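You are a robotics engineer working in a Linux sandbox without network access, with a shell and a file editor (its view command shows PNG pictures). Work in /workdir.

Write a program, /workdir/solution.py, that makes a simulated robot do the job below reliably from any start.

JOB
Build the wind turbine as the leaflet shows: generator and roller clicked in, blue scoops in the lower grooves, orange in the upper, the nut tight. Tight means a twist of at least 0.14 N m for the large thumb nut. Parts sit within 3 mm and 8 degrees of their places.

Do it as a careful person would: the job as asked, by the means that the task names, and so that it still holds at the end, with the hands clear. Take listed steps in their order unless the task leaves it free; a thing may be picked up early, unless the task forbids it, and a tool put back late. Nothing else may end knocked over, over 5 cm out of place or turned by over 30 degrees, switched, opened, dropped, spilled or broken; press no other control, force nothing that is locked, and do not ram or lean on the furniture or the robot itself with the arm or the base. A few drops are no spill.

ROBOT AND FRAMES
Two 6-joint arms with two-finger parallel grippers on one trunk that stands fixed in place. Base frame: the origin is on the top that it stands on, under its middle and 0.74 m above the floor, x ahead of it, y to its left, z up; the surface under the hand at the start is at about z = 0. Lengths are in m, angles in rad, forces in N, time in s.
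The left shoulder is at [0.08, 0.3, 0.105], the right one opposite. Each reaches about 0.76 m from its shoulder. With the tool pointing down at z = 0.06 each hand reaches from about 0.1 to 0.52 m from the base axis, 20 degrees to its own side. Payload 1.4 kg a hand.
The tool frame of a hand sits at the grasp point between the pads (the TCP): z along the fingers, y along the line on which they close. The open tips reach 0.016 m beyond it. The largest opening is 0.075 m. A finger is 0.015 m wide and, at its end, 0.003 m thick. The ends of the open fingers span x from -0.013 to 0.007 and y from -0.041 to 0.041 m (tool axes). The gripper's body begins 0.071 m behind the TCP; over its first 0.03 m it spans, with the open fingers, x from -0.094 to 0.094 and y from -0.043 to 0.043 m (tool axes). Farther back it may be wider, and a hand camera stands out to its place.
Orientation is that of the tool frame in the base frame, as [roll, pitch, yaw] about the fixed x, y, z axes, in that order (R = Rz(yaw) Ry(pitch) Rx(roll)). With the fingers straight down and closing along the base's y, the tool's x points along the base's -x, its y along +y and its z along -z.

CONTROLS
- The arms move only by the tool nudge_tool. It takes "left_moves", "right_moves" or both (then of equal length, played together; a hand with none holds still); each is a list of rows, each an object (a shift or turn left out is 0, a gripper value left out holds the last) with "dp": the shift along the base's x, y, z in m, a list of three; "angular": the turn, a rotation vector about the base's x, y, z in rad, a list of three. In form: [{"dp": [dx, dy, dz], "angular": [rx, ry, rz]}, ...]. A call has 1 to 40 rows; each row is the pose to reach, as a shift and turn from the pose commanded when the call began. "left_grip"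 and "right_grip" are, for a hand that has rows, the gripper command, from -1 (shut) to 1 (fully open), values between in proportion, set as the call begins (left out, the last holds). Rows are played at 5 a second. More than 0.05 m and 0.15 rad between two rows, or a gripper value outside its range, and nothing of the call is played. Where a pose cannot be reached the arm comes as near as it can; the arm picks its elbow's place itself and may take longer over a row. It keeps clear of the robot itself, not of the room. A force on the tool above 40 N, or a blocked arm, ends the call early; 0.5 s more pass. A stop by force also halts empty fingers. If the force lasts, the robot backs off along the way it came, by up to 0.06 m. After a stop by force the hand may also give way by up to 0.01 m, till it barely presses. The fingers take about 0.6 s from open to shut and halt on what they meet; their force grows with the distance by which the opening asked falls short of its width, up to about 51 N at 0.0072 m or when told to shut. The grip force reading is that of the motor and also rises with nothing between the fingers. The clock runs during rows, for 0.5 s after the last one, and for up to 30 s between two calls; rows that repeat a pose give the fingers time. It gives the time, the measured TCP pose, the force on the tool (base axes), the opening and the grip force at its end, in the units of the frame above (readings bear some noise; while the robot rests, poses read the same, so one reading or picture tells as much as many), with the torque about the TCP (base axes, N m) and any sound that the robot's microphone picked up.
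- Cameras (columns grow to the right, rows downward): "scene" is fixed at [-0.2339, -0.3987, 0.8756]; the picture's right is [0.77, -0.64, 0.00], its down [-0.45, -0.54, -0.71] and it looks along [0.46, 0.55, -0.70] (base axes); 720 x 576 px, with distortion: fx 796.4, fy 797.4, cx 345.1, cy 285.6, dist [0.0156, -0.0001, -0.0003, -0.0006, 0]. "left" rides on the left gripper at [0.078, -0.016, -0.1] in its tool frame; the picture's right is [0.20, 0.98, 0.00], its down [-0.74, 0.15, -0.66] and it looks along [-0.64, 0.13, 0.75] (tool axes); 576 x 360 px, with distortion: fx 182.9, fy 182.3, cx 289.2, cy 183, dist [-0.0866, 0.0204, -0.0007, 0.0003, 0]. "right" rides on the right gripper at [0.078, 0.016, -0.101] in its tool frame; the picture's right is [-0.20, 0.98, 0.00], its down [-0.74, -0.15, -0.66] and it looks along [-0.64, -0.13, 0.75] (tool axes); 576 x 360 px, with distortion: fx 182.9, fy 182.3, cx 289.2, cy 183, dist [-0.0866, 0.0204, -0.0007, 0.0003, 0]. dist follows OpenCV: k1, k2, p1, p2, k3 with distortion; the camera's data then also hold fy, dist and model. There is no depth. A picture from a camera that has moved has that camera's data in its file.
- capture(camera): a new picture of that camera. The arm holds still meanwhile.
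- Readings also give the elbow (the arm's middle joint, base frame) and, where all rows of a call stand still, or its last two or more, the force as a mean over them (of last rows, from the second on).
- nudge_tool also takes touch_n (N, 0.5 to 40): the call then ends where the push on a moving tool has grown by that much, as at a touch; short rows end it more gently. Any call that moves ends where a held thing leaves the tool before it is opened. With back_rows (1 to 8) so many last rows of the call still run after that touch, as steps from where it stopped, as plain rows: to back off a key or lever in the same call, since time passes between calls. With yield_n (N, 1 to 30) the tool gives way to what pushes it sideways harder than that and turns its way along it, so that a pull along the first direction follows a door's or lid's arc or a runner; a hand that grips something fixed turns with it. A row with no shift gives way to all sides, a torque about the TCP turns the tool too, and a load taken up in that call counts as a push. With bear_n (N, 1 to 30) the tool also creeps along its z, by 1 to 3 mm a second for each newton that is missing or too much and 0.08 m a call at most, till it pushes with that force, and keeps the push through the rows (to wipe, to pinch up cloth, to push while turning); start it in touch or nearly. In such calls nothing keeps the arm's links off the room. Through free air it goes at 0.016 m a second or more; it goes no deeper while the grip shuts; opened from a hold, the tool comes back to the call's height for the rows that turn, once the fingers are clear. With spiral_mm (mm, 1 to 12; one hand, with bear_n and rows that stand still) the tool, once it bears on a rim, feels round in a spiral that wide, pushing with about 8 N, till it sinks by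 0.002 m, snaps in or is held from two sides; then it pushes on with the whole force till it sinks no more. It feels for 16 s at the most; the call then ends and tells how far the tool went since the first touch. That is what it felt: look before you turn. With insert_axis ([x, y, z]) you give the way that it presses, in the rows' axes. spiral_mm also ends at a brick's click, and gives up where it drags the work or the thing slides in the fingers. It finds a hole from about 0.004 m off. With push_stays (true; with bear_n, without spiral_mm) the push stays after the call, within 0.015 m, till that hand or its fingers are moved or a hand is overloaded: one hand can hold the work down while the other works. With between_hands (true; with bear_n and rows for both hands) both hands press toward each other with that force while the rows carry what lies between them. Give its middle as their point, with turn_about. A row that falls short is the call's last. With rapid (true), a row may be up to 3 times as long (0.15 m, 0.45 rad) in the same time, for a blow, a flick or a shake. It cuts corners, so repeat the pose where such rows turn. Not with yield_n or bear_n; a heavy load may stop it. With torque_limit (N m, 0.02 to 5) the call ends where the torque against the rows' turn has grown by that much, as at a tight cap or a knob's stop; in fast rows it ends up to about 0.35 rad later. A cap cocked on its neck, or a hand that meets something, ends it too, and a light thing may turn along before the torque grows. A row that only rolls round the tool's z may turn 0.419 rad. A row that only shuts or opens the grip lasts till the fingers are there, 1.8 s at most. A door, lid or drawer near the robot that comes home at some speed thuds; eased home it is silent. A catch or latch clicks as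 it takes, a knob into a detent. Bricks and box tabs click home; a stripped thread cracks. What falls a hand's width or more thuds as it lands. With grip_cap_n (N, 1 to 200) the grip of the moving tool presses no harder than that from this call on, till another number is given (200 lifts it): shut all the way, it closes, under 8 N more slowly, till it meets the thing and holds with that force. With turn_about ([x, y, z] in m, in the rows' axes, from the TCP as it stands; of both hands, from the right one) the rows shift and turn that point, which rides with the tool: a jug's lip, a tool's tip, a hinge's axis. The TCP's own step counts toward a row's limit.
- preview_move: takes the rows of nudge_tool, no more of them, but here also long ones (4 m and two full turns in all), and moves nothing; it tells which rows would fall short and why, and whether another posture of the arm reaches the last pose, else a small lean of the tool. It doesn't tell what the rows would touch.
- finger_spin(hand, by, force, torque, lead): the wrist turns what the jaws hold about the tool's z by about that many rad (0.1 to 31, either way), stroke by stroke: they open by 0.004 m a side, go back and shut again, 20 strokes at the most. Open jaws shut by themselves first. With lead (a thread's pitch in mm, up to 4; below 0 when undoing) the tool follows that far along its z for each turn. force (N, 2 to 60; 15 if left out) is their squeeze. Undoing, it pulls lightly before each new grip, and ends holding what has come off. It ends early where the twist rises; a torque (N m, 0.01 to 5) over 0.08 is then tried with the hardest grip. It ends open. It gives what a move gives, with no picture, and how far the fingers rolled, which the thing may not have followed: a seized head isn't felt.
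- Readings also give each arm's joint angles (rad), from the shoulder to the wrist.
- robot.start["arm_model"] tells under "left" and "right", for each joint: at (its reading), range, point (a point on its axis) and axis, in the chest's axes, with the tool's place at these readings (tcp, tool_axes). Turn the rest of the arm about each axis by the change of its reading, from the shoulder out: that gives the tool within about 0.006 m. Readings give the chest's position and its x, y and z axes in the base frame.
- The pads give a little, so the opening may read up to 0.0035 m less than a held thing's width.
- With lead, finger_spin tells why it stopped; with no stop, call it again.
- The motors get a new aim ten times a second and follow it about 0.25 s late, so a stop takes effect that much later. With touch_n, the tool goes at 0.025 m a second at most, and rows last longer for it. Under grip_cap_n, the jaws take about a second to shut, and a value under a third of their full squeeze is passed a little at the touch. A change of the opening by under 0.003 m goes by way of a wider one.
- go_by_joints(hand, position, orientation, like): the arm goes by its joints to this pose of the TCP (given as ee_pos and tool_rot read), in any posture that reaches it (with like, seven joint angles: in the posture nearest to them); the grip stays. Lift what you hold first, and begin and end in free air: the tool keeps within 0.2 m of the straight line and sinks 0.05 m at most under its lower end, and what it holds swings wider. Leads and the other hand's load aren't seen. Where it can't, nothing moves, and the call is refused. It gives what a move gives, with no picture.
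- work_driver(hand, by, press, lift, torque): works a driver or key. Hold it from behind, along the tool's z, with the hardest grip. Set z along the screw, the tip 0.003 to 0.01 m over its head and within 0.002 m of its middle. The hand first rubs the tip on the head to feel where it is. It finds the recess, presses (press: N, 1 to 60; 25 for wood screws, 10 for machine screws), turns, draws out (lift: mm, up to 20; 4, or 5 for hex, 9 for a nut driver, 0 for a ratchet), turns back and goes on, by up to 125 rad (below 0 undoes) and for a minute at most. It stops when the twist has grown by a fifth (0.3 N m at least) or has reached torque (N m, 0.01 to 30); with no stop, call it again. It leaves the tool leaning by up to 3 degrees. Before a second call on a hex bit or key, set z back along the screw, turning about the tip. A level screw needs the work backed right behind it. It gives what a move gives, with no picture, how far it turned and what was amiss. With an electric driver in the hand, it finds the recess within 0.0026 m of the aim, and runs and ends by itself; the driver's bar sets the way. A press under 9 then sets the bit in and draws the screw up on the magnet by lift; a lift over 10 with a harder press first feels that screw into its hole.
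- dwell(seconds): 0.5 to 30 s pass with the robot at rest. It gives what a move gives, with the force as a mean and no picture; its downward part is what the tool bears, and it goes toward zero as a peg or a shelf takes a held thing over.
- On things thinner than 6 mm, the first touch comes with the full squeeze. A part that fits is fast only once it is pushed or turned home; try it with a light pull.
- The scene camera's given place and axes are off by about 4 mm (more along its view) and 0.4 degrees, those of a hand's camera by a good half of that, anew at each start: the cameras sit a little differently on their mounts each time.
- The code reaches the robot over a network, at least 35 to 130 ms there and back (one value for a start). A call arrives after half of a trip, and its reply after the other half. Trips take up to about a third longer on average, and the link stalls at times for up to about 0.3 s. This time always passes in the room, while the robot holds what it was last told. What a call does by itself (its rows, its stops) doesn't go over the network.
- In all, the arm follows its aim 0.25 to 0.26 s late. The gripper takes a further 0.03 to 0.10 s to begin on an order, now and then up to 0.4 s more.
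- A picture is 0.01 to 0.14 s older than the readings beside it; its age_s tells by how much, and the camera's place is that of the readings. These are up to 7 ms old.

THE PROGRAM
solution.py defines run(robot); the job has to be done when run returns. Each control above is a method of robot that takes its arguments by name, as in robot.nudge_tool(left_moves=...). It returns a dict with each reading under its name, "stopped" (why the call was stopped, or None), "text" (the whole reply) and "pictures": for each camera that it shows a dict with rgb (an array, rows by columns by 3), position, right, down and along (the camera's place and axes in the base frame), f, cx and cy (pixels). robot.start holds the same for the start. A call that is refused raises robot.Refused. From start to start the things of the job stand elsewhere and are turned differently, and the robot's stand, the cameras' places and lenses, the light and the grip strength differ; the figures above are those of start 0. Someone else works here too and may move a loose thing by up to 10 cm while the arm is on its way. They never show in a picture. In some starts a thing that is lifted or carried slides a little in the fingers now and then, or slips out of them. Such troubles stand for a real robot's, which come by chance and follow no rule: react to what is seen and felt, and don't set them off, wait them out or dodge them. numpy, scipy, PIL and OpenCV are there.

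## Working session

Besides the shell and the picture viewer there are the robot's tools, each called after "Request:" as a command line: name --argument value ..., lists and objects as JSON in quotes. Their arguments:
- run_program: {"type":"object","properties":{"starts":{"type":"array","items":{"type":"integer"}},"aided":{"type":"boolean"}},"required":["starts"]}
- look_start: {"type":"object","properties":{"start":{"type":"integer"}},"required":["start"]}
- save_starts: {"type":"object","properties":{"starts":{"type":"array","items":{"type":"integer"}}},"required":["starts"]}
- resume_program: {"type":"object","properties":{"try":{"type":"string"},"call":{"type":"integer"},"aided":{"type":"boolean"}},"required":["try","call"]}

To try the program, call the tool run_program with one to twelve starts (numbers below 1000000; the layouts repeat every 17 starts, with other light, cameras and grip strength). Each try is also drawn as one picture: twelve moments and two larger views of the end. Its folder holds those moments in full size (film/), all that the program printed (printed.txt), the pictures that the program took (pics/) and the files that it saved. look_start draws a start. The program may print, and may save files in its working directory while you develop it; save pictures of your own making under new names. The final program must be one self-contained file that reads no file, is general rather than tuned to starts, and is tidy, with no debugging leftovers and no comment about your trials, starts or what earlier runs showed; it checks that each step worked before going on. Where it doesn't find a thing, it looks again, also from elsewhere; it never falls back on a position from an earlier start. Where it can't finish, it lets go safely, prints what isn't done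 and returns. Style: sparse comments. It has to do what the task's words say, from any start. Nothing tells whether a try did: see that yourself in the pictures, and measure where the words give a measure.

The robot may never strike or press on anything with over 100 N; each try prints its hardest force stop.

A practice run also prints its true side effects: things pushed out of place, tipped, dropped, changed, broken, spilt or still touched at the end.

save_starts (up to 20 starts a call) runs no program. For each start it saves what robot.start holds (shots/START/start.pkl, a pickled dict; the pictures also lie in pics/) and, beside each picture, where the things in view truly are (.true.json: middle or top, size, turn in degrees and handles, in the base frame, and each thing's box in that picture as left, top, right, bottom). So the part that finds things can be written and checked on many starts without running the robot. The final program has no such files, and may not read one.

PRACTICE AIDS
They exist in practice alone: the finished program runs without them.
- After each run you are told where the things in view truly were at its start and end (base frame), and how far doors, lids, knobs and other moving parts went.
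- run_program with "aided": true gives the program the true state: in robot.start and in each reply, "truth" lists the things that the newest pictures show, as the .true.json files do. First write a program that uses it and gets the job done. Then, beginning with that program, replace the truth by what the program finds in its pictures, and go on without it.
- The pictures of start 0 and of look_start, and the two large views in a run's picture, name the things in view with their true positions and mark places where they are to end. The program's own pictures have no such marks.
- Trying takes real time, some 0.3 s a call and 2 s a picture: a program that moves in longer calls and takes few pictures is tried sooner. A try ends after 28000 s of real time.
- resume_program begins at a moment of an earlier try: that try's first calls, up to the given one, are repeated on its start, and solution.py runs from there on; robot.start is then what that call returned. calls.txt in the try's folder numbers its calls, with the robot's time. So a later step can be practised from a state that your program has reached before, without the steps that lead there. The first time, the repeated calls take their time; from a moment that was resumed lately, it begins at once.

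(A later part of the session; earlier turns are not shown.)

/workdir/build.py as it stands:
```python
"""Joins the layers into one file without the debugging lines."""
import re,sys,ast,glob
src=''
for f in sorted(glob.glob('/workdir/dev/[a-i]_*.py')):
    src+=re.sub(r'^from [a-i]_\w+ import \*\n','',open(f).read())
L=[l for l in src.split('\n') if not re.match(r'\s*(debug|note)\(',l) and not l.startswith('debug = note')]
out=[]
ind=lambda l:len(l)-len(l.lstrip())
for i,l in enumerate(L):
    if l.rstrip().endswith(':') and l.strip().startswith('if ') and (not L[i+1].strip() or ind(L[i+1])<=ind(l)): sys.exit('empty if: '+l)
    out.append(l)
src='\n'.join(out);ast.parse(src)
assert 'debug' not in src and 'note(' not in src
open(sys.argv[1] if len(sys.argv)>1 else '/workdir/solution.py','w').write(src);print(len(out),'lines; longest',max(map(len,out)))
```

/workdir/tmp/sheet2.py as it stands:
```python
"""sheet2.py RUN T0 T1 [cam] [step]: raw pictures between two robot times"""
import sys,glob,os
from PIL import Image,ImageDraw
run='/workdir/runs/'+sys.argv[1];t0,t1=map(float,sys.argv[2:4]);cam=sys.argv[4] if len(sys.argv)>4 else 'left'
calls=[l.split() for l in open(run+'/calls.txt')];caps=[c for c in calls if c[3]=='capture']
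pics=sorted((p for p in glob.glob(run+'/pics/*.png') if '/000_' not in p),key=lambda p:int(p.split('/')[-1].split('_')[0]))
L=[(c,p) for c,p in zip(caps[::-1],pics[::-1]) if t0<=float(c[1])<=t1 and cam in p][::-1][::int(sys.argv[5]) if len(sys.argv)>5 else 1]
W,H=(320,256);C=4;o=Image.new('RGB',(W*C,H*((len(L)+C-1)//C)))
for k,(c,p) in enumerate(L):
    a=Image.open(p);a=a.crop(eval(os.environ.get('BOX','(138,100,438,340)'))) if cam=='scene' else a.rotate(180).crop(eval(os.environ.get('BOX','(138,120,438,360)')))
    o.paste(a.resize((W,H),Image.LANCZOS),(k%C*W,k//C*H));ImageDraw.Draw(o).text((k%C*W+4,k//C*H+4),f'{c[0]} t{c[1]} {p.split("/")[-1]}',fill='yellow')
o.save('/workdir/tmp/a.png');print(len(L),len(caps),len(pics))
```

View /workdir/runs/088_start8004/film.png

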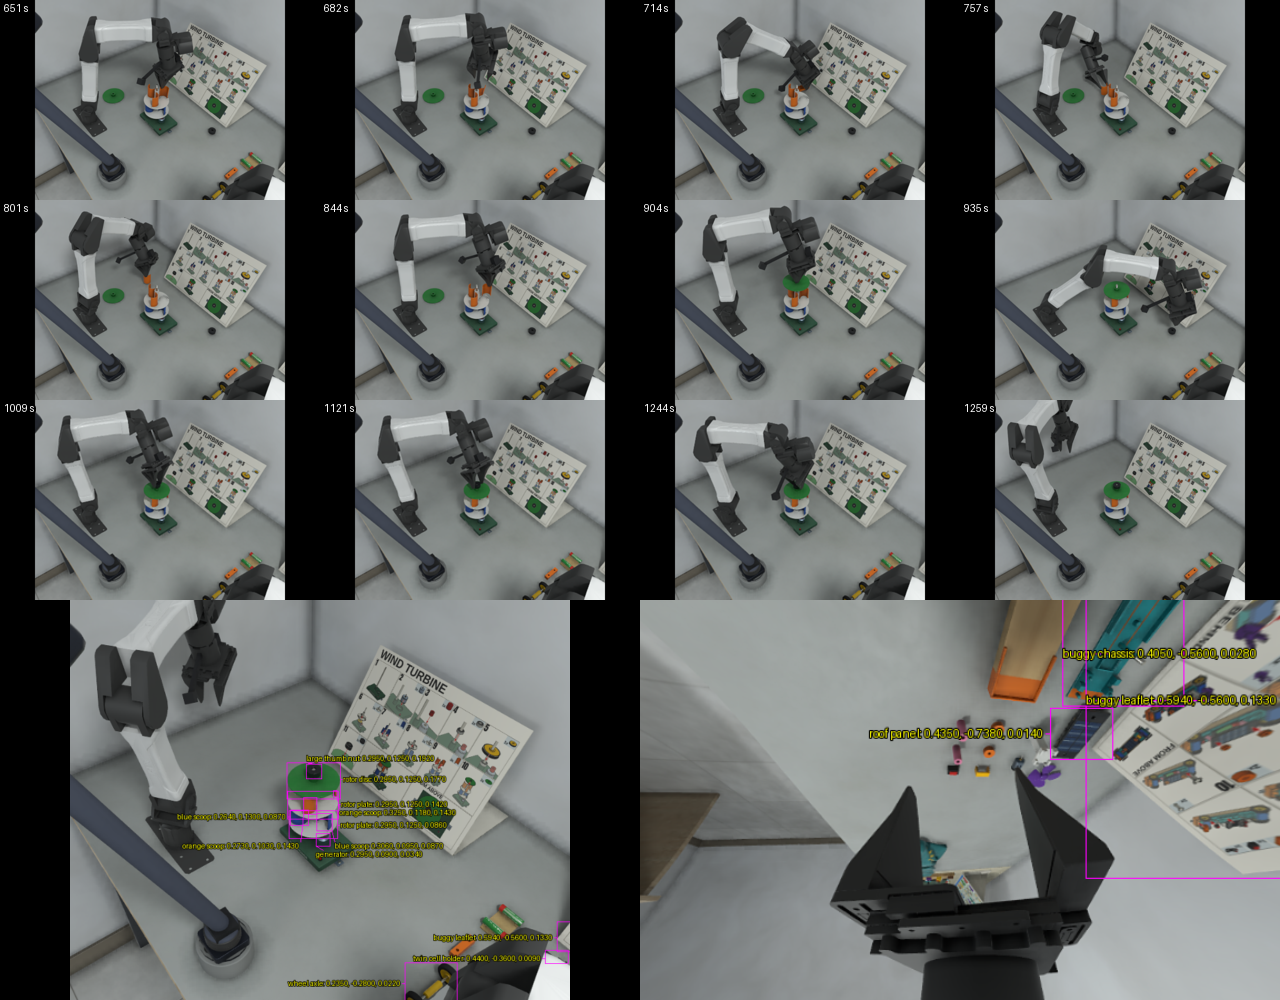

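```bash
cd /workdir; python3 build.py && cp solution.py tmp/built_089.py && rm -rf dev_089 && cp -r dev dev_089; python3 -c "import solution; print('imports')"; python3 -m pyflakes solution.py 2>&1 | head; awk 'length>120' solution.py | wc -l; wc -l solution.py; grep -n "debug\|note(\|truth\|open(\|pickle" solution.py; diff tmp/built_084.py solution.py
```

```text
2255 lines; longest 120
imports
python3.13: No module named pyflakes
0
2254 solution.py
501c501
<         self.in_hand = view.node.parent and thing.parent is view.node.parent
---
>         self.in_hand = bool(thing.parent) and thing.parent is view.node.parent
523c523
<         good &= (paints != PAINT['print']).all(0) | (paints == PAINT['black']).any(0)
---
>         good &= (paints != PAINT['print']).all(0) | (paints == PAINT['black']).any(0) | coloured & self.in_hand
961a962,981
> def find_on(plate, view, kind, scene):
>     """The best match (score, thing) for a scoop that lies on a fitted plate."""
>     paints, eye, floor = paint_map(view, kind), view.node.world.p, plate.world(GROOVE.p * UP)
>     pixels = np.stack(np.meshgrid(*(np.arange(0.5, limit, 2) for limit in view.limits)), -1)
>     rays = view.rays(pixels)
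>     hidden = cast(scene, eye, rays)[0] * np.maximum(-rays[:, 2], 0.01) < (eye - floor)[2] - 0.01
>     open_paints = np.where(cv2.resize(np.uint8(hidden).reshape(pixels.shape[:2]), paints.shape[::-1]), 0.5, paints)
>     tries = [Node(resting(kind, spot, rot_z(yaw * DEG) @ rot_y(lean * DEG) @ rot_z(roll * DEG)), None, kind)
>              for spot in floor + polar(np.arange(9) * 40 * DEG, 0.038, MM) for yaw in range(0, 180, 20)
>              for lean in (90, -90) for roll in (0, 45, -45) if view.inside(view.project(spot))]
>     tries.sort(key=lambda thing: -slide_into_place(view, open_paints, thing))
> 
>     def borne(thing):
>         return norm(thing.world(skin(kind).mean(0)) - floor) < plate.shape.radius + 6 * MM
> 
>     likely = itertools.islice((thing for thing in tries if borne(thing) and not overlaps(thing, scene)), 25)
>     matches = [(settle(view, paints, thing, scene) * borne(thing), thing) for thing in likely]
>     return max(matches, key=lambda match: match[0], default=(0.0, None))
> 
> 
1261a1282,1284
>     def plates(self):
>         return [part for part in self.fitted if part.kind == 'plate']
> 
1333c1356,1357
<                 score, part = find(view, kind, self.scene(view), low, high)
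---
>                 scene = self.scene(view)
>                 score, part = find(view, kind, scene, low, high)
1336,1337c1360,1365
<                     rival = find(view, kind, self.scene(view), np.maximum(low, (-1, y - 0.31)), high, self.base)
<                     score, part = (rival[0] - 0.15, rival[1]) if rival[0] - 0.15 > score else (score, part)
---
>                     rivals = [(0.15, *find(view, kind, scene, np.maximum(low, (-1, y - 0.31)), high, self.base))]
>                     if kind in SCOOPS:
>                         rivals.append((0.1, *find_on(self.plates()[-1], view, kind, scene)))
>                     for handicap, match, rival in rivals:
>                         if match - handicap > score:
>                             score, part = match - handicap, rival
1726,1727c1754,1755
<     """Looks with the hand's camera, and with the scene's if asked; gives the things that are not where expected."""
<     views, part = [arm.cell.view(arm)] + ([arm.cell.view()] if scene else []), arm.held
---
>     """Looks with the hand's camera and, if asked or after a slide, the scene's; gives what is not where expected."""
>     views, part = [arm.cell.view(arm)], arm.held
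1731c1759,1761
<         notice_shift(arm.cell, views[:1], [part], slides, grip_doubt(part, 0.8, 0.3, 4, sway, 2.5, 5))
---
>         scene |= notice_shift(arm.cell, views, [part], slides, grip_doubt(part, 0.8, 0.3, 4, sway, 2.5, 5))
>     if scene:
>         views.append(arm.cell.view())
1882c1912
<         self.plates = [part for part in cell.fitted if part.kind == 'plate']
---
>         self.plates = cell.plates()
1944c1974
<         """Whether a scoop that has gone down is seen to stand on the plate instead of in its groove."""
---
>         """Whether a scoop that has gone down is seen to stand on the plate or the rim instead of in its groove."""
1949c1979
<         return norm(self.offset()[:2]) > 3.5 * MM
---
>         return max(norm(self.offset()[:2]), self.offset()[2]) > 3.5 * MM
```

Request:
run_program --starts '[8013,8014,8015,8016,8017,8018,8019,8020,8021,8022,8023,8024]'

```text
start 8013: the program ran to its end; ended at 1067 s after 783 calls; force stops 0; side effects: none; picture: runs/089_start8013/film.png
truly, at the start (base frame, m): ball bearing middle [0.366, -0.088, 0.004], turned -1.0 degrees; drive wheel middle [0.233, 0.041, 0.007], turned 48.0 degrees; rotor plate middle [0.458, 0.365, 0.028], turned 109.0 degrees; blue scoop middle [0.259, 0.329, 0.026], turned 103.0 degrees; blue scoop middle [0.237, 0.265, 0.026], turned 38.0 degrees; blue scoop middle [0.223, 0.153, 0.026], turned -127.0 degrees; rotor plate middle [0.473, 0.187, 0.028], turned -88.0 degrees; orange scoop middle [0.178, -0.149, 0.026], turned -68.0 degrees; orange scoop middle [0.469, 0.037, 0.026], turned 120.0 degrees; orange scoop middle [0.412, 0.012, 0.026], turned 79.0 degrees; rotor disc middle [0.181, 0.463, 0.007], turned 124.0 degrees; generator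 middle [0.176, 0.282, 0.018], turned -62.0 degrees; drive roller middle [0.309, 0.252, 0.006], turned -118.0 degrees; large thumb nut middle [0.41, -0.152, 0.008], turned 164.0 degrees; axle keeper middle [0.395, -0.32, 0.005], turned -90.0 degrees; axle keeper middle [0.395, -0.26, 0.005], turned -90.0 degrees
truly, at the end (base frame, m): rotor plate middle [0.345, 0.175, 0.142], turned 90.0 degrees; blue scoop middle [0.355, 0.145, 0.087], turned -90.0 degrees; blue scoop middle [0.315, 0.182, 0.087], turned 151.0 degrees; rotor plate middle [0.345, 0.175, 0.086], turned -89.0 degrees; orange scoop middle [0.376, 0.168, 0.143], turned -30.0 degrees; orange scoop middle [0.324, 0.152, 0.143], turned -151.0 degrees; rotor disc middle [0.345, 0.175, 0.177], turned 33.0 degrees; generator middle [0.345, 0.14, 0.034], turned -158.0 degrees; large thumb nut middle [0.345, 0.175, 0.192], turned -94.0 degrees; roof panel middle [0.485, -0.688, 0.014], turned -90.0 degrees; buggy chassis middle [0.455, -0.51, 0.028], turned -90.0 degrees; wheel axle middle [0.285, -0.31, 0.022], turned -90.0 degrees; axle keeper middle [0.395, -0.32, 0.005], turned -90.0 degrees

start 8014: the program ran to its end; ended at 1172 s after 872 calls; force stops 0; side effects: none; picture: runs/089_start8014/film.png
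truly, at the start (base frame, m): ball bearing middle [0.21, -0.041, 0.004], turned 156.0 degrees; rotor plate middle [0.202, 0.055, 0.028], turned 88.0 degrees; blue scoop middle [0.461, -0.098, 0.026], turned -180.0 degrees; blue scoop middle [0.145, -0.205, 0.026], turned 165.0 degrees; blue scoop middle [0.414, -0.174, 0.026], turned -62.0 degrees; rotor plate middle [0.446, 0.337, 0.028], turned -70.0 degrees; orange scoop middle [0.306, -0.023, 0.026], turned -118.0 degrees; orange scoop middle [0.26, -0.08, 0.026], turned 162.0 degrees; orange scoop middle [0.399, -0.116, 0.026], turned -112.0 degrees; rotor disc middle [0.23, 0.498, 0.007], turned 46.0 degrees; generator middle [0.403, -0.044, 0.018], turned 19.0 degrees; drive roller middle [0.283, -0.161, 0.006], turned -69.0 degrees; large thumb nut middle [0.429, 0.011, 0.008], turned 53.0 degrees; axle keeper middle [0.395, -0.31, 0.005], turned -90.0 degrees; bumper middle [0.395, -0.255, 0.007], turned -90.0 degrees; solar battery middle [0.471, -0.268, 0.011], turned 90.0 degrees
truly, at the end (base frame, m): rotor plate middle [0.345, 0.125, 0.142], turned 88.0 degrees; blue scoop middle [0.315, 0.132, 0.087], turned 150.0 degrees; blue scoop middle [0.354, 0.094, 0.087], turned -92.0 degrees; rotor plate middle [0.345, 0.125, 0.086], turned -90.0 degrees; orange scoop middle [0.322, 0.103, 0.143], turned -152.0 degrees; orange scoop middle [0.337, 0.156, 0.143], turned 89.0 degrees; rotor disc middle [0.345, 0.125, 0.177], turned -33.0 degrees; large thumb nut middle [0.345, 0.125, 0.192], turned 83.0 degrees; buggy chassis middle [0.455, -0.56, 0.028], turned -90.0 degrees; roof panel middle [0.485, -0.738, 0.014], turned -90.0 degrees; wheel axle middle [0.285, -0.36, 0.022], turned -90.0 degrees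; axle keeper middle [0.395, -0.37, 0.005], turned -90.0 degrees; wheel axle middle [0.285, -0.28, 0.022], turned -90.0 degrees
Trying again: the blue is not where it was.

start 8015: the program ran to its end; ended at 1202 s after 878 calls; force stops 0; side effects: none; picture: runs/089_start8015/film.png
truly, at the start (base frame, m): ball bearing middle [0.466, 0.047, 0.004], turned -176.0 degrees; drive wheel middle [0.2, 0.172, 0.007], turned -72.0 degrees; rotor plate middle [0.427, 0.401, 0.028], turned -154.0 degrees; blue scoop middle [0.202, -0.145, 0.026], turned 13.0 degrees; blue scoop middle [0.173, 0.102, 0.026], turned 101.0 degrees; blue scoop middle [0.262, -0.064, 0.026], turned -81.0 degrees; rotor plate middle [0.479, 0.254, 0.028], turned -89.0 degrees; orange scoop middle [0.274, 0.225, 0.026], turned 162.0 degrees; orange scoop middle [0.279, 0.051, 0.026], turned -86.0 degrees; orange scoop middle [0.553, -0.094, 0.026], turned 75.0 degrees; rotor disc middle [0.26, 0.584, 0.007], turned 95.0 degrees; generator middle [0.219, 0.271, 0.018], turned -64.0 degrees; drive roller middle [0.434, -0.032, 0.006], turned 81.0 degrees; large thumb nut middle [0.373, 0.057, 0.008], turned -9.0 degrees; axle keeper middle [0.395, -0.27, 0.005], turned -90.0 degrees; axle keeper middle [0.395, -0.21, 0.005], turned -90.0 degrees
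truly, at the end (base frame, m): rotor plate middle [0.345, 0.225, 0.086], turned 170.0 degrees; blue scoop middle [0.364, 0.2, 0.087], turned -69.0 degrees; blue scoop middle [0.314, 0.221, 0.087], turned 171.0 degrees; rotor plate middle [0.345, 0.225, 0.142], turned -145.0 degrees; orange scoop middle [0.326, 0.201, 0.143], turned -144.0 degrees; orange scoop middle [0.376, 0.22, 0.143], turned -27.0 degrees; rotor disc middle [0.345, 0.225, 0.177], turned 30.0 degrees; generator middle [0.345, 0.19, 0.034], turned -92.0 degrees; large thumb nut middle [0.345, 0.225, 0.192], turned 58.0 degrees; roof panel middle [0.485, -0.638, 0.014], turned -90.0 degrees; buggy chassis middle [0.455, -0.46, 0.028], turned -90.0 degrees; wheel axle middle [0.285, -0.26, 0.022], turned -90.0 degrees
Trying again: the generator is not where it was.

start 8016: the program ran to its end; ended at 1261 s after 914 calls; force stops 0; side effects: none; picture: runs/089_start8016/film.png
truly, at the start (base frame, m): ball bearing middle [0.045, -0.144, 0.004], turned -17.0 degrees; drive wheel middle [0.301, 0.207, 0.007], turned 81.0 degrees; rotor plate middle [0.201, -0.018, 0.028], turned -133.0 degrees; blue scoop middle [0.184, -0.154, 0.026], turned -151.0 degrees; blue scoop middle [0.43, 0.15, 0.026], turned 175.0 degrees; blue scoop middle [0.371, -0.174, 0.026], turned -178.0 degrees; rotor plate middle [0.471, 0.041, 0.028], turned -95.0 degrees; orange scoop middle [0.431, -0.159, 0.026], turned -163.0 degrees; orange scoop middle [0.324, -0.267, 0.026], turned 76.0 degrees; rotor disc middle [0.462, 0.359, 0.007], turned 175.0 degrees; generator middle [0.203, 0.192, 0.018], turned -117.0 degrees; drive roller middle [0.447, -0.216, 0.006], turned 164.0 degrees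; large thumb nut middle [0.355, -0.078, 0.008], turned 43.0 degrees; bumper middle [0.395, -0.305, 0.007], turned -90.0 degrees; axle keeper middle [0.395, -0.36, 0.005], turned -90.0 degrees; solar battery middle [0.471, -0.318, 0.011], turned 90.0 degrees
truly, at the end (base frame, m): rotor plate middle [0.345, 0.075, 0.086], turned -92.0 degrees; blue scoop middle [0.353, 0.045, 0.087], turned -94.0 degrees; blue scoop middle [0.315, 0.083, 0.087], turned 148.0 degrees; rotor plate middle [0.345, 0.075, 0.142], turned -151.0 degrees; orange scoop middle [0.324, 0.052, 0.143], turned -152.0 degrees; orange scoop middle [0.336, 0.104, 0.143], turned 89.0 degrees; rotor disc middle [0.345, 0.075, 0.177], turned 107.0 degrees; generator middle [0.345, 0.04, 0.034], turned -153.0 degrees; large thumb nut middle [0.345, 0.075, 0.192], turned 97.0 degrees; wheel axle middle [0.285, -0.41, 0.022], turned -90.0 degrees; buggy chassis middle [0.455, -0.61, 0.028], turned -90.0 degrees; axle keeper middle [0.395, -0.42, 0.005], turned -90.0 degrees; wheel axle middle [0.285, -0.33, 0.022], turned -90.0 degrees; roof panel middle [0.485, -0.788, 0.014], turned -90.0 degrees; axle keeper middle [0.395, -0.36, 0.005], turned -90.0 degrees; twin cell holder middle [0.49, -0.41, 0.009], turned -90.0 degrees
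Trying again: the plate is not where it was.

start 8017: the program ran to its end; ended at 1077 s after 785 calls; force stops 0; side effects: none; picture: runs/089_start8017/film.png
truly, at the start (base frame, m): ball bearing middle [0.043, 0.074, 0.004], turned 162.0 degrees; drive wheel middle [0.216, 0.35, 0.007], turned -20.0 degrees; rotor plate middle [0.359, 0.274, 0.028], turned -18.0 degrees; blue scoop middle [0.419, -0.044, 0.026], turned 16.0 degrees; blue scoop middle [0.264, -0.007, 0.026], turned 111.0 degrees; blue scoop middle [0.305, -0.087, 0.026], turned -70.0 degrees; rotor plate middle [0.154, 0.062, 0.028], turned 143.0 degrees; orange scoop middle [0.391, -0.167, 0.026], turned 158.0 degrees; orange scoop middle [0.203, 0.191, 0.026], turned -178.0 degrees; orange scoop middle [0.276, -0.168, 0.026], turned -106.0 degrees; rotor disc middle [0.337, 0.47, 0.007], turned 152.0 degrees; generator middle [0.254, -0.097, 0.018], turned -101.0 degrees; drive roller middle [0.453, -0.089, 0.006], turned -58.0 degrees; large thumb nut middle [0.398, 0.117, 0.008], turned 33.0 degrees; solar battery middle [0.421, -0.268, 0.011], turned 90.0 degrees; axle keeper middle [0.345, -0.31, 0.005], turned -90.0 degrees
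truly, at the end (base frame, m): rotor plate middle [0.295, 0.125, 0.142], turned -29.0 degrees; blue scoop middle [0.265, 0.131, 0.087], turned 151.0 degrees; blue scoop middle [0.305, 0.095, 0.087], turned -90.0 degrees; rotor plate middle [0.295, 0.125, 0.086], turned 151.0 degrees; orange scoop middle [0.274, 0.102, 0.143], turned -149.0 degrees; orange scoop middle [0.285, 0.155, 0.143], turned 92.0 degrees; rotor disc middle [0.295, 0.125, 0.177], turned 85.0 degrees; generator middle [0.295, 0.09, 0.034], turned 7.0 degrees; large thumb nut middle [0.295, 0.125, 0.192], turned 136.0 degrees; buggy chassis middle [0.405, -0.56, 0.028], turned -90.0 degrees; roof panel middle [0.435, -0.738, 0.014], turned -90.0 degrees; wheel axle middle [0.235, -0.28, 0.022], turned -90.0 degrees; buggy leaflet middle [0.594, -0.56, 0.133], turned -90.0 degrees; axle keeper middle [0.345, -0.31, 0.005], turned -90.0 degrees; twin cell holder middle [0.44, -0.36, 0.009], turned -90.0 degrees

start 8018: the program ran to its end; ended at 1123 s after 797 calls; force stops 0; side effects: none; picture: runs/089_start8018/film.png
truly, at the start (base frame, m): ball bearing middle [0.168, -0.128, 0.004], turned -171.0 degrees; drive wheel middle [0.468, 0.233, 0.007], turned -30.0 degrees; rotor plate middle [0.292, 0.331, 0.028], turned -81.0 degrees; blue scoop middle [0.433, -0.004, 0.026], turned 94.0 degrees; blue scoop middle [0.274, 0.179, 0.026], turned 147.0 degrees; blue scoop middle [0.22, -0.049, 0.026], turned -76.0 degrees; rotor plate middle [0.449, 0.122, 0.028], turned 4.0 degrees; orange scoop middle [0.299, -0.016, 0.026], turned 34.0 degrees; orange scoop middle [0.391, 0.237, 0.026], turned -16.0 degrees; orange scoop middle [0.37, -0.146, 0.026], turned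 36.0 degrees; rotor disc middle [0.388, 0.508, 0.007], turned -139.0 degrees; generator middle [0.322, 0.043, 0.018], turned 35.0 degrees; drive roller middle [0.246, 0.063, 0.006], turned 169.0 degrees; large thumb nut middle [0.21, 0.234, 0.008], turned 124.0 degrees; axle keeper middle [0.395, -0.32, 0.005], turned -90.0 degrees; axle keeper middle [0.395, -0.26, 0.005], turned -90.0 degrees
truly, at the end (base frame, m): rotor plate middle [0.345, 0.175, 0.142], turned -149.0 degrees; blue scoop middle [0.315, 0.181, 0.087], turned 152.0 degrees; blue scoop middle [0.355, 0.145, 0.087], turned -90.0 degrees; rotor plate middle [0.345, 0.175, 0.086], turned 32.0 degrees; orange scoop middle [0.325, 0.152, 0.143], turned -149.0 degrees; orange scoop middle [0.336, 0.205, 0.143], turned 91.0 degrees; rotor disc middle [0.345, 0.175, 0.177], turned 167.0 degrees; generator middle [0.345, 0.14, 0.034], turned -22.0 degrees; large thumb nut middle [0.345, 0.175, 0.192], turned -146.0 degrees; roof panel middle [0.485, -0.688, 0.014], turned -90.0 degrees; buggy chassis middle [0.455, -0.51, 0.028], turned -90.0 degrees; wheel axle middle [0.285, -0.31, 0.022], turned -90.0 degrees; axle keeper middle [0.395, -0.32, 0.005], turned -90.0 degrees; wheel axle middle [0.285, -0.23, 0.022], turned -90.0 degrees
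Trying again: the generator is not where it was.

start 8019: the program ran to its end; ended at 1088 s after 785 calls; force stops 0; side effects: none; picture: runs/089_start8019/film.png
truly, at the start (base frame, m): ball bearing middle [0.157, 0.087, 0.004], turned -126.0 degrees; drive wheel middle [0.193, 0.208, 0.007], turned -169.0 degrees; rotor plate middle [0.437, 0.386, 0.028], turned -51.0 degrees; blue scoop middle [0.209, 0.053, 0.026], turned -97.0 degrees; blue scoop middle [0.394, -0.016, 0.026], turned 95.0 degrees; blue scoop middle [0.409, -0.094, 0.026], turned 96.0 degrees; rotor plate middle [0.476, 0.19, 0.028], turned -89.0 degrees; orange scoop middle [0.347, 0.047, 0.026], turned -40.0 degrees; orange scoop middle [0.499, 0.032, 0.026], turned 163.0 degrees; orange scoop middle [0.201, -0.099, 0.026], turned 34.0 degrees; rotor disc middle [0.277, 0.539, 0.007], turned -2.0 degrees; generator middle [0.332, -0.014, 0.018], turned -165.0 degrees; drive roller middle [0.08, 0.034, 0.006], turned -80.0 degrees; large thumb nut middle [0.313, -0.107, 0.008], turned -164.0 degrees; axle keeper middle [0.395, -0.32, 0.005], turned -90.0 degrees; axle keeper middle [0.395, -0.26, 0.005], turned -90.0 degrees
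truly, at the end (base frame, m): rotor plate middle [0.345, 0.175, 0.142], turned -35.0 degrees; blue scoop middle [0.355, 0.145, 0.087], turned -91.0 degrees; blue scoop middle [0.315, 0.182, 0.087], turned 149.0 degrees; rotor plate middle [0.345, 0.175, 0.086], turned -90.0 degrees; orange scoop middle [0.375, 0.165, 0.143], turned -32.0 degrees; orange scoop middle [0.322, 0.154, 0.143], turned -155.0 degrees; orange scoop middle [0.339, 0.205, 0.143], turned 86.0 degrees; rotor disc middle [0.345, 0.175, 0.177], turned -71.0 degrees; generator middle [0.345, 0.14, 0.034], turned -81.0 degrees; large thumb nut middle [0.345, 0.175, 0.192], turned -100.0 degrees; roof panel middle [0.485, -0.688, 0.014], turned -90.0 degrees; buggy chassis middle [0.455, -0.51, 0.028], turned -90.0 degrees

start 8020: the program ran to its end; ended at 1144 s after 850 calls; force stops 0; side effects: none; picture: runs/089_start8020/film.png
truly, at the start (base frame, m): ball bearing middle [0.393, 0.048, 0.004], turned -120.0 degrees; drive wheel middle [0.162, 0.321, 0.007], turned 36.0 degrees; rotor plate middle [0.416, 0.316, 0.028], turned -100.0 degrees; blue scoop middle [0.12, -0.093, 0.026], turned -34.0 degrees; blue scoop middle [0.315, 0.289, 0.026], turned 88.0 degrees; blue scoop middle [0.397, -0.071, 0.026], turned 16.0 degrees; rotor plate middle [0.463, 0.159, 0.028], turned 149.0 degrees; orange scoop middle [0.493, -0.142, 0.026], turned 133.0 degrees; orange scoop middle [0.249, -0.022, 0.026], turned 80.0 degrees; orange scoop middle [0.311, 0.003, 0.026], turned -64.0 degrees; rotor disc middle [0.45, 0.509, 0.007], turned -24.0 degrees; generator middle [0.221, 0.129, 0.018], turned 176.0 degrees; drive roller middle [0.338, -0.074, 0.006], turned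 -144.0 degrees; large thumb nut middle [0.241, 0.251, 0.008], turned -105.0 degrees; axle keeper middle [0.395, -0.32, 0.005], turned -90.0 degrees; axle keeper middle [0.395, -0.26, 0.005], turned -90.0 degrees
truly, at the end (base frame, m): rotor plate middle [0.345, 0.175, 0.086], turned -89.0 degrees; blue scoop middle [0.355, 0.145, 0.087], turned -90.0 degrees; blue scoop middle [0.314, 0.181, 0.087], turned 151.0 degrees; rotor plate middle [0.345, 0.175, 0.142], turned 91.0 degrees; orange scoop middle [0.335, 0.204, 0.143], turned 93.0 degrees; orange scoop middle [0.324, 0.152, 0.143], turned -149.0 degrees; rotor disc middle [0.345, 0.175, 0.177], turned -79.0 degrees; generator middle [0.345, 0.14, 0.034], turned 175.0 degrees; large thumb nut middle [0.345, 0.175, 0.192], turned -37.0 degrees; roof panel middle [0.485, -0.688, 0.014], turned -90.0 degrees; buggy chassis middle [0.455, -0.51, 0.028], turned -90.0 degrees; wheel axle middle [0.285, -0.31, 0.022], turned -90.0 degrees; axle keeper middle [0.395, -0.32, 0.005], turned -90.0 degrees

start 8021: the program ran to its end; ended at 1298 s after 893 calls; force stops 0; side effects: none; picture: runs/089_start8021/film.png
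truly, at the start (base frame, m): ball bearing middle [0.418, -0.199, 0.004], turned -91.0 degrees; drive wheel middle [0.239, 0.244, 0.007], turned 17.0 degrees; rotor plate middle [0.413, 0.257, 0.028], turned -92.0 degrees; blue scoop middle [0.076, -0.03, 0.026], turned -94.0 degrees; blue scoop middle [0.131, -0.001, 0.026], turned -60.0 degrees; blue scoop middle [0.232, -0.066, 0.026], turned -56.0 degrees; rotor plate middle [0.421, 0.119, 0.028], turned -90.0 degrees; orange scoop middle [0.336, -0.106, 0.026], turned -120.0 degrees; orange scoop middle [0.222, 0.05, 0.026], turned -149.0 degrees; orange scoop middle [0.204, 0.128, 0.026], turned 99.0 degrees; rotor disc middle [0.222, 0.364, 0.007], turned 26.0 degrees; generator middle [0.07, 0.077, 0.018], turned -138.0 degrees; drive roller middle [0.155, 0.212, 0.006], turned 68.0 degrees; large thumb nut middle [0.434, -0.077, 0.008], turned 84.0 degrees; solar battery middle [0.421, -0.268, 0.011], turned 90.0 degrees; axle keeper middle [0.345, -0.31, 0.005], turned -90.0 degrees
truly, at the end (base frame, m): rotor plate middle [0.295, 0.125, 0.142], turned -149.0 degrees; blue scoop middle [0.305, 0.095, 0.087], turned -89.0 degrees; blue scoop middle [0.265, 0.131, 0.087], turned 151.0 degrees; rotor plate middle [0.295, 0.125, 0.086], turned -89.0 degrees; orange scoop middle [0.326, 0.118, 0.143], turned -28.0 degrees; orange scoop middle [0.274, 0.101, 0.143], turned -151.0 degrees; orange scoop middle [0.286, 0.154, 0.143], turned 91.0 degrees; rotor disc middle [0.295, 0.125, 0.177], turned -53.0 degrees; generator middle [0.295, 0.09, 0.034], turned 144.0 degrees; large thumb nut middle [0.295, 0.125, 0.192], turned 134.0 degrees; buggy chassis middle [0.405, -0.56, 0.028], turned -90.0 degrees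; roof panel middle [0.435, -0.738, 0.014], turned -90.0 degrees; wheel axle middle [0.235, -0.36, 0.022], turned -90.0 degrees; axle keeper middle [0.345, -0.37, 0.005], turned -90.0 degrees; wheel axle middle [0.235, -0.28, 0.022], turned -90.0 degrees; axle keeper middle [0.345, -0.31, 0.005], turned -90.0 degrees
Trying again: the generator is not where it was.

start 8022: the program ran to its end; ended at 1174 s after 848 calls; force stops 0; side effects: none; picture: runs/089_start8022/film.png
truly, at the start (base frame, m): ball bearing middle [0.3, 0.137, 0.004], turned 80.0 degrees; drive wheel middle [0.231, 0.145, 0.007], turned -42.0 degrees; rotor plate middle [0.397, 0.545, 0.028], turned 98.0 degrees; blue scoop middle [0.621, 0.004, 0.026], turned 168.0 degrees; blue scoop middle [0.407, 0.054, 0.026], turned 68.0 degrees; blue scoop middle [0.248, 0.248, 0.026], turned 162.0 degrees; rotor plate middle [0.468, 0.295, 0.028], turned -66.0 degrees; orange scoop middle [0.162, 0.28, 0.026], turned -37.0 degrees; orange scoop middle [0.259, 0.346, 0.026], turned 114.0 degrees; orange scoop middle [0.513, 0.086, 0.026], turned -106.0 degrees; rotor disc middle [0.177, 0.465, 0.007], turned 164.0 degrees; generator middle [0.161, 0.334, 0.018], turned -68.0 degrees; drive roller middle [0.371, -0.011, 0.006], turned -159.0 degrees; large thumb nut middle [0.346, 0.076, 0.008], turned 60.0 degrees; axle keeper middle [0.395, -0.22, 0.005], turned -90.0 degrees; buggy chassis middle [0.455, -0.41, 0.028], turned -90.0 degrees
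truly, at the end (base frame, m): rotor plate middle [0.345, 0.275, 0.086], turned 29.0 degrees; blue scoop middle [0.315, 0.282, 0.087], turned 149.0 degrees; blue scoop middle [0.353, 0.244, 0.087], turned -91.0 degrees; rotor plate middle [0.345, 0.275, 0.142], turned -32.0 degrees; orange scoop middle [0.376, 0.266, 0.143], turned -33.0 degrees; orange scoop middle [0.338, 0.305, 0.143], turned 89.0 degrees; orange scoop middle [0.323, 0.253, 0.143], turned -153.0 degrees; rotor disc middle [0.345, 0.275, 0.177], turned 85.0 degrees; generator middle [0.345, 0.24, 0.034], turned -164.0 degrees; large thumb nut middle [0.345, 0.275, 0.192], turned 137.0 degrees; roof panel middle [0.485, -0.588, 0.014], turned -90.0 degrees; panel rest middle [0.485, -0.588, 0.006], turned -90.0 degrees

start 8023: the program ran to its end; ended at 1282 s after 912 calls; force stops 0; side effects: none; picture: runs/089_start8023/film.png
truly, at the start (base frame, m): ball bearing middle [0.208, 0.478, 0.004], turned -49.0 degrees; drive wheel middle [0.44, 0.743, 0.007], turned -159.0 degrees; rotor plate middle [0.438, 0.615, 0.028], turned -87.0 degrees; blue scoop middle [0.366, 0.33, 0.026], turned -96.0 degrees; blue scoop middle [0.292, 0.329, 0.026], turned -30.0 degrees; blue scoop middle [0.444, 0.318, 0.026], turned -82.0 degrees; rotor plate middle [0.48, 0.49, 0.028], turned -87.0 degrees; orange scoop middle [0.307, 0.378, 0.026], turned 29.0 degrees; orange scoop middle [0.269, 0.217, 0.026], turned 30.0 degrees; orange scoop middle [0.431, 0.166, 0.026], turned -49.0 degrees; rotor disc middle [0.168, 0.655, 0.007], turned -27.0 degrees; generator middle [0.161, 0.381, 0.018], turned -114.0 degrees; drive roller middle [0.133, 0.165, 0.006], turned 36.0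 degrees; large thumb nut middle [0.331, 0.227, 0.008], turned 137.0 degrees; buggy chassis middle [0.455, -0.21, 0.028], turned -90.0 degrees; roof panel middle [0.485, -0.388, 0.014], turned -90.0 degrees
truly, at the end (base frame, m): rotor plate middle [0.345, 0.475, 0.142], turned -148.0 degrees; blue scoop middle [0.356, 0.445, 0.087], turned -88.0 degrees; blue scoop middle [0.315, 0.481, 0.087], turned 152.0 degrees; rotor plate middle [0.345, 0.475, 0.086], turned -88.0 degrees; orange scoop middle [0.325, 0.452, 0.143], turned -149.0 degrees; orange scoop middle [0.376, 0.469, 0.143], turned -29.0 degrees; rotor disc middle [0.345, 0.475, 0.177], turned -72.0 degrees; generator middle [0.345, 0.44, 0.034], turned 72.0 degrees; large thumb nut middle [0.345, 0.475, 0.192], turned -132.0 degrees
Trying again: the generator slipped out of the fingers.
Trying again: the generator is not in its seat.
Trying again: the wheel is not where it was.

start 8024: the program ran to its end; ended at 1109 s after 796 calls; force stops 0; side effects: none; picture: runs/089_start8024/film.png
truly, at the start (base frame, m): ball bearing middle [0.45, -0.047, 0.004], turned 93.0 degrees; drive wheel middle [0.209, 0.466, 0.007], turned 172.0 degrees; rotor plate middle [0.353, 0.29, 0.028], turned -89.0 degrees; blue scoop middle [0.123, 0.179, 0.026], turned 180.0 degrees; blue scoop middle [0.508, -0.01, 0.026], turned -128.0 degrees; blue scoop middle [0.228, 0.006, 0.026], turned -135.0 degrees; rotor plate middle [0.48, 0.13, 0.028], turned -90.0 degrees; orange scoop middle [0.305, -0.071, 0.026], turned -134.0 degrees; orange scoop middle [0.196, 0.068, 0.026], turned 14.0 degrees; orange scoop middle [0.222, 0.123, 0.026], turned -55.0 degrees; rotor disc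 middle [0.428, 0.466, 0.007], turned -172.0 degrees; generator middle [0.313, -0.178, 0.018], turned -62.0 degrees; drive roller middle [0.16, -0.009, 0.006], turned -71.0 degrees; large thumb nut middle [0.438, 0.007, 0.008], turned -77.0 degrees; axle keeper middle [0.395, -0.31, 0.005], turned -90.0 degrees; bumper middle [0.395, -0.255, 0.007], turned -90.0 degrees
truly, at the end (base frame, m): rotor plate middle [0.345, 0.125, 0.142], turned -151.0 degrees; blue scoop middle [0.354, 0.094, 0.087], turned -93.0 degrees; blue scoop middle [0.315, 0.132, 0.087], turned 150.0 degrees; rotor plate middle [0.345, 0.125, 0.086], turned -90.0 degrees; orange scoop middle [0.324, 0.103, 0.143], turned -152.0 degrees; orange scoop middle [0.337, 0.155, 0.143], turned 89.0 degrees; orange scoop middle [0.376, 0.117, 0.143], turned -31.0 degrees; rotor disc middle [0.345, 0.125, 0.177], turned 144.0 degrees; generator middle [0.345, 0.09, 0.034], turned -27.0 degrees; large thumb nut middle [0.345, 0.125, 0.192], turned -49.0 degrees; buggy chassis middle [0.455, -0.56, 0.028], turned -90.0 degrees; roof panel middle [0.485, -0.738, 0.014], turned -90.0 degrees; wheel axle middle [0.285, -0.28, 0.022], turned -90.0 degrees
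```

```bash
cd /workdir; awk '$4=="capture"{printf "%s:%s ", $1,$2}' runs/089_start8015/calls.txt; BOX='(250,150,400,290)' python3 tmp/sheet2.py 089_start8015 380 1210 scene 1
```

```text
1:0.1 2:0.9 8:16.0 10:21.4 11:21.6 13:27.8 14:28.1 16:35.3 17:35.7 21:45.3 22:45.4 26:50.1 29:53.3 30:53.4 33:59.6 34:59.6 38:64.5 45:71.4 47:83.9 48:84.1 50:86.1 68:101.6 69:101.7 72:110.2 73:110.2 77:113.4 84:120.5 86:126.8 87:127.0 89:128.6 111:146.7 112:146.7 115:152.6 116:152.7 120:156.5 128:164.2 130:168.7 131:168.7 133:170.2 153:188.5 154:188.6 157:198.7 158:198.7 162:202.9 170:210.9 172:219.2 173:219.3 175:221.4 196:240.8 197:240.9 201:249.7 202:249.8 206:254.1 214:261.9 216:268.3 217:268.5 219:270.2 244:293.7 245:293.8 248:303.2 249:303.3 253:307.6 261:315.1 263:320.6 264:320.8 265:321.6 267:323.8 283:336.0 287:341.6 288:341.7 291:351.4 292:351.4 296:356.3 303:363.1 305:371.3 306:371.5 307:372.5 309:375.3 327:388.8 331:393.9 332:394.0 335:406.5 336:406.5 340:411.4 348:419.2 350:428.7 351:429.0 352:429.9 354:433.0 372:446.8 376:452.4 377:452.5 381:471.5 382:471.6 386:476.0 393:482.9 395:493.7 396:494.0 398:495.8 424:518.6 425:518.7 428:526.4 429:526.4 433:530.4 439:536.6 441:541.4 442:541.7 443:542.4 445:544.7 463:558.1 467:563.7 468:563.7 471:576.1 472:576.1 476:580.4 482:587.1 484:597.5 485:597.8 486:598.8 488:601.4 504:613.3 514:625.4 515:625.5 518:637.3 519:637.4 523:641.6 533:651.0 535:656.9 536:657.1 547:667.5 550:671.4 551:671.4 555:675.6 562:682.3 564:689.4 565:689.6 566:690.2 568:692.8 586:706.3 592:713.5 593:713.6 595:721.1 616:740.8 617:740.9 619:747.8 640:767.5 641:767.5 643:776.7 663:795.1 664:795.2 666:802.4 687:822.1 688:822.2 691:835.4 692:835.4 696:839.6 704:847.0 706:853.5 707:853.8 709:855.9 736:878.2 737:878.2 740:886.0 741:886.1 745:890.5 752:897.6 754:903.6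 755:903.8 757:905.8 778:928.8 799:991.6 820:1053.3 841:1116.5 862:1178.7 867:1186.8 876:1197.0 877:1197.0 28 177 177
```

View /workdir/tmp/a.png

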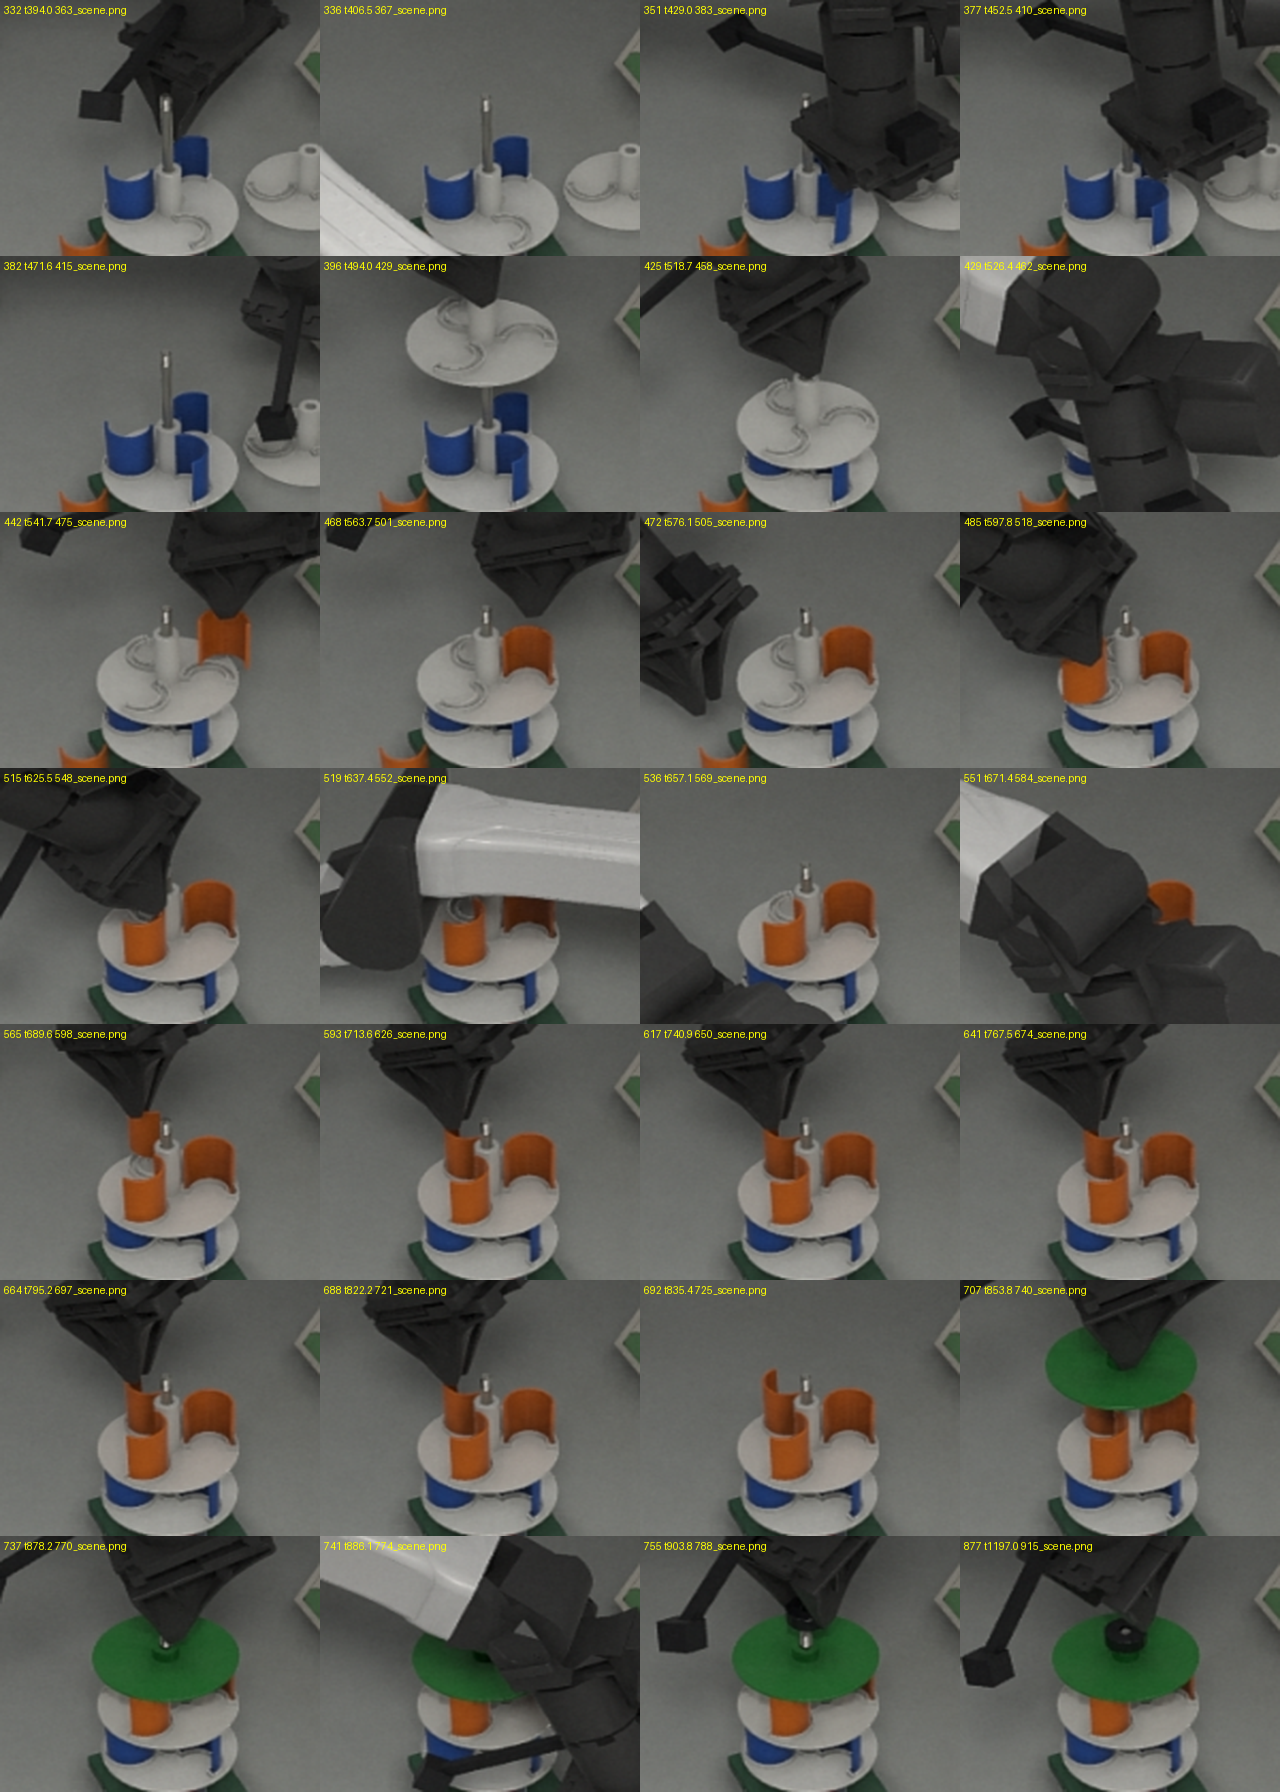

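```bash
cd /workdir; sed -n 483,516p runs/089_start8015/calls.txt | awk '{printf "%s:%s:%s  ", $1,$2,substr($4,1,3)}'; echo; sed -n 586,645p runs/089_start8015/calls.txt | awk '{printf "%s:%s:%s  ", $1,$2,substr($4,1,3)}'; BOX='(178,160,428,360)' python3 tmp/sheet2.py 089_start8015 540 830 left 1; grep -h "^askew" runs/0[67]*/v.txt | awk '{print $2}' | sort -n | uniq -c | tr '\n' ';'
```

```text
483:597.5:nud  484:597.5:cap  485:597.8:cap  486:598.8:cap  487:601.4:nud  488:601.4:cap  489:602.6:go_  490:603.4:go_  491:604.1:go_  492:604.9:go_  493:605.6:go_  494:606.4:go_  495:607.2:go_  496:607.9:go_  497:608.7:go_  498:609.4:go_  499:610.2:go_  500:610.9:go_  501:611.7:go_  502:612.5:go_  503:613.2:go_  504:613.3:cap  505:614.8:nud  506:615.8:nud  507:616.9:nud  508:618.2:nud  509:619.5:nud  510:620.7:nud  511:622.3:nud  512:623.8:nud  513:625.4:nud  514:625.4:cap  515:625.5:cap  516:636.1:nud  
586:706.3:cap  587:707.9:nud  588:709.0:nud  589:710.6:nud  590:711.9:nud  591:713.5:nud  592:713.5:cap  593:713.6:cap  594:721.1:nud  595:721.1:cap  596:722.6:nud  597:723.4:go_  598:724.1:go_  599:724.9:go_  600:725.6:go_  601:726.4:go_  602:727.1:go_  603:727.9:go_  604:728.7:go_  605:729.4:go_  606:730.2:go_  607:730.9:go_  608:731.7:go_  609:732.4:go_  610:733.2:go_  611:735.2:nud  612:736.3:nud  613:737.9:nud  614:739.2:nud  615:740.8:nud  616:740.8:cap  617:740.9:cap  618:747.7:nud  619:747.8:cap  620:749.2:nud  621:750.0:go_  622:750.7:go_  623:751.5:go_  624:752.2:go_  625:753.0:go_  626:753.8:go_  627:754.5:go_  628:755.3:go_  629:756.0:go_  630:756.8:go_  631:757.5:go_  632:758.3:go_  633:759.0:go_  634:759.8:go_  635:761.8:nud  636:762.9:nud  637:764.5:nud  638:765.9:nud  639:767.4:nud  640:767.5:cap  641:767.5:cap  642:776.7:nud  643:776.7:cap  644:778.4:nud  645:779.1:go_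  34 177 177
      1 -4;      1 -3;      2 -2;      6 -1;     17 0;     13 1;     15 2;      8 3;      1 4;      1 5;      1 6;
```

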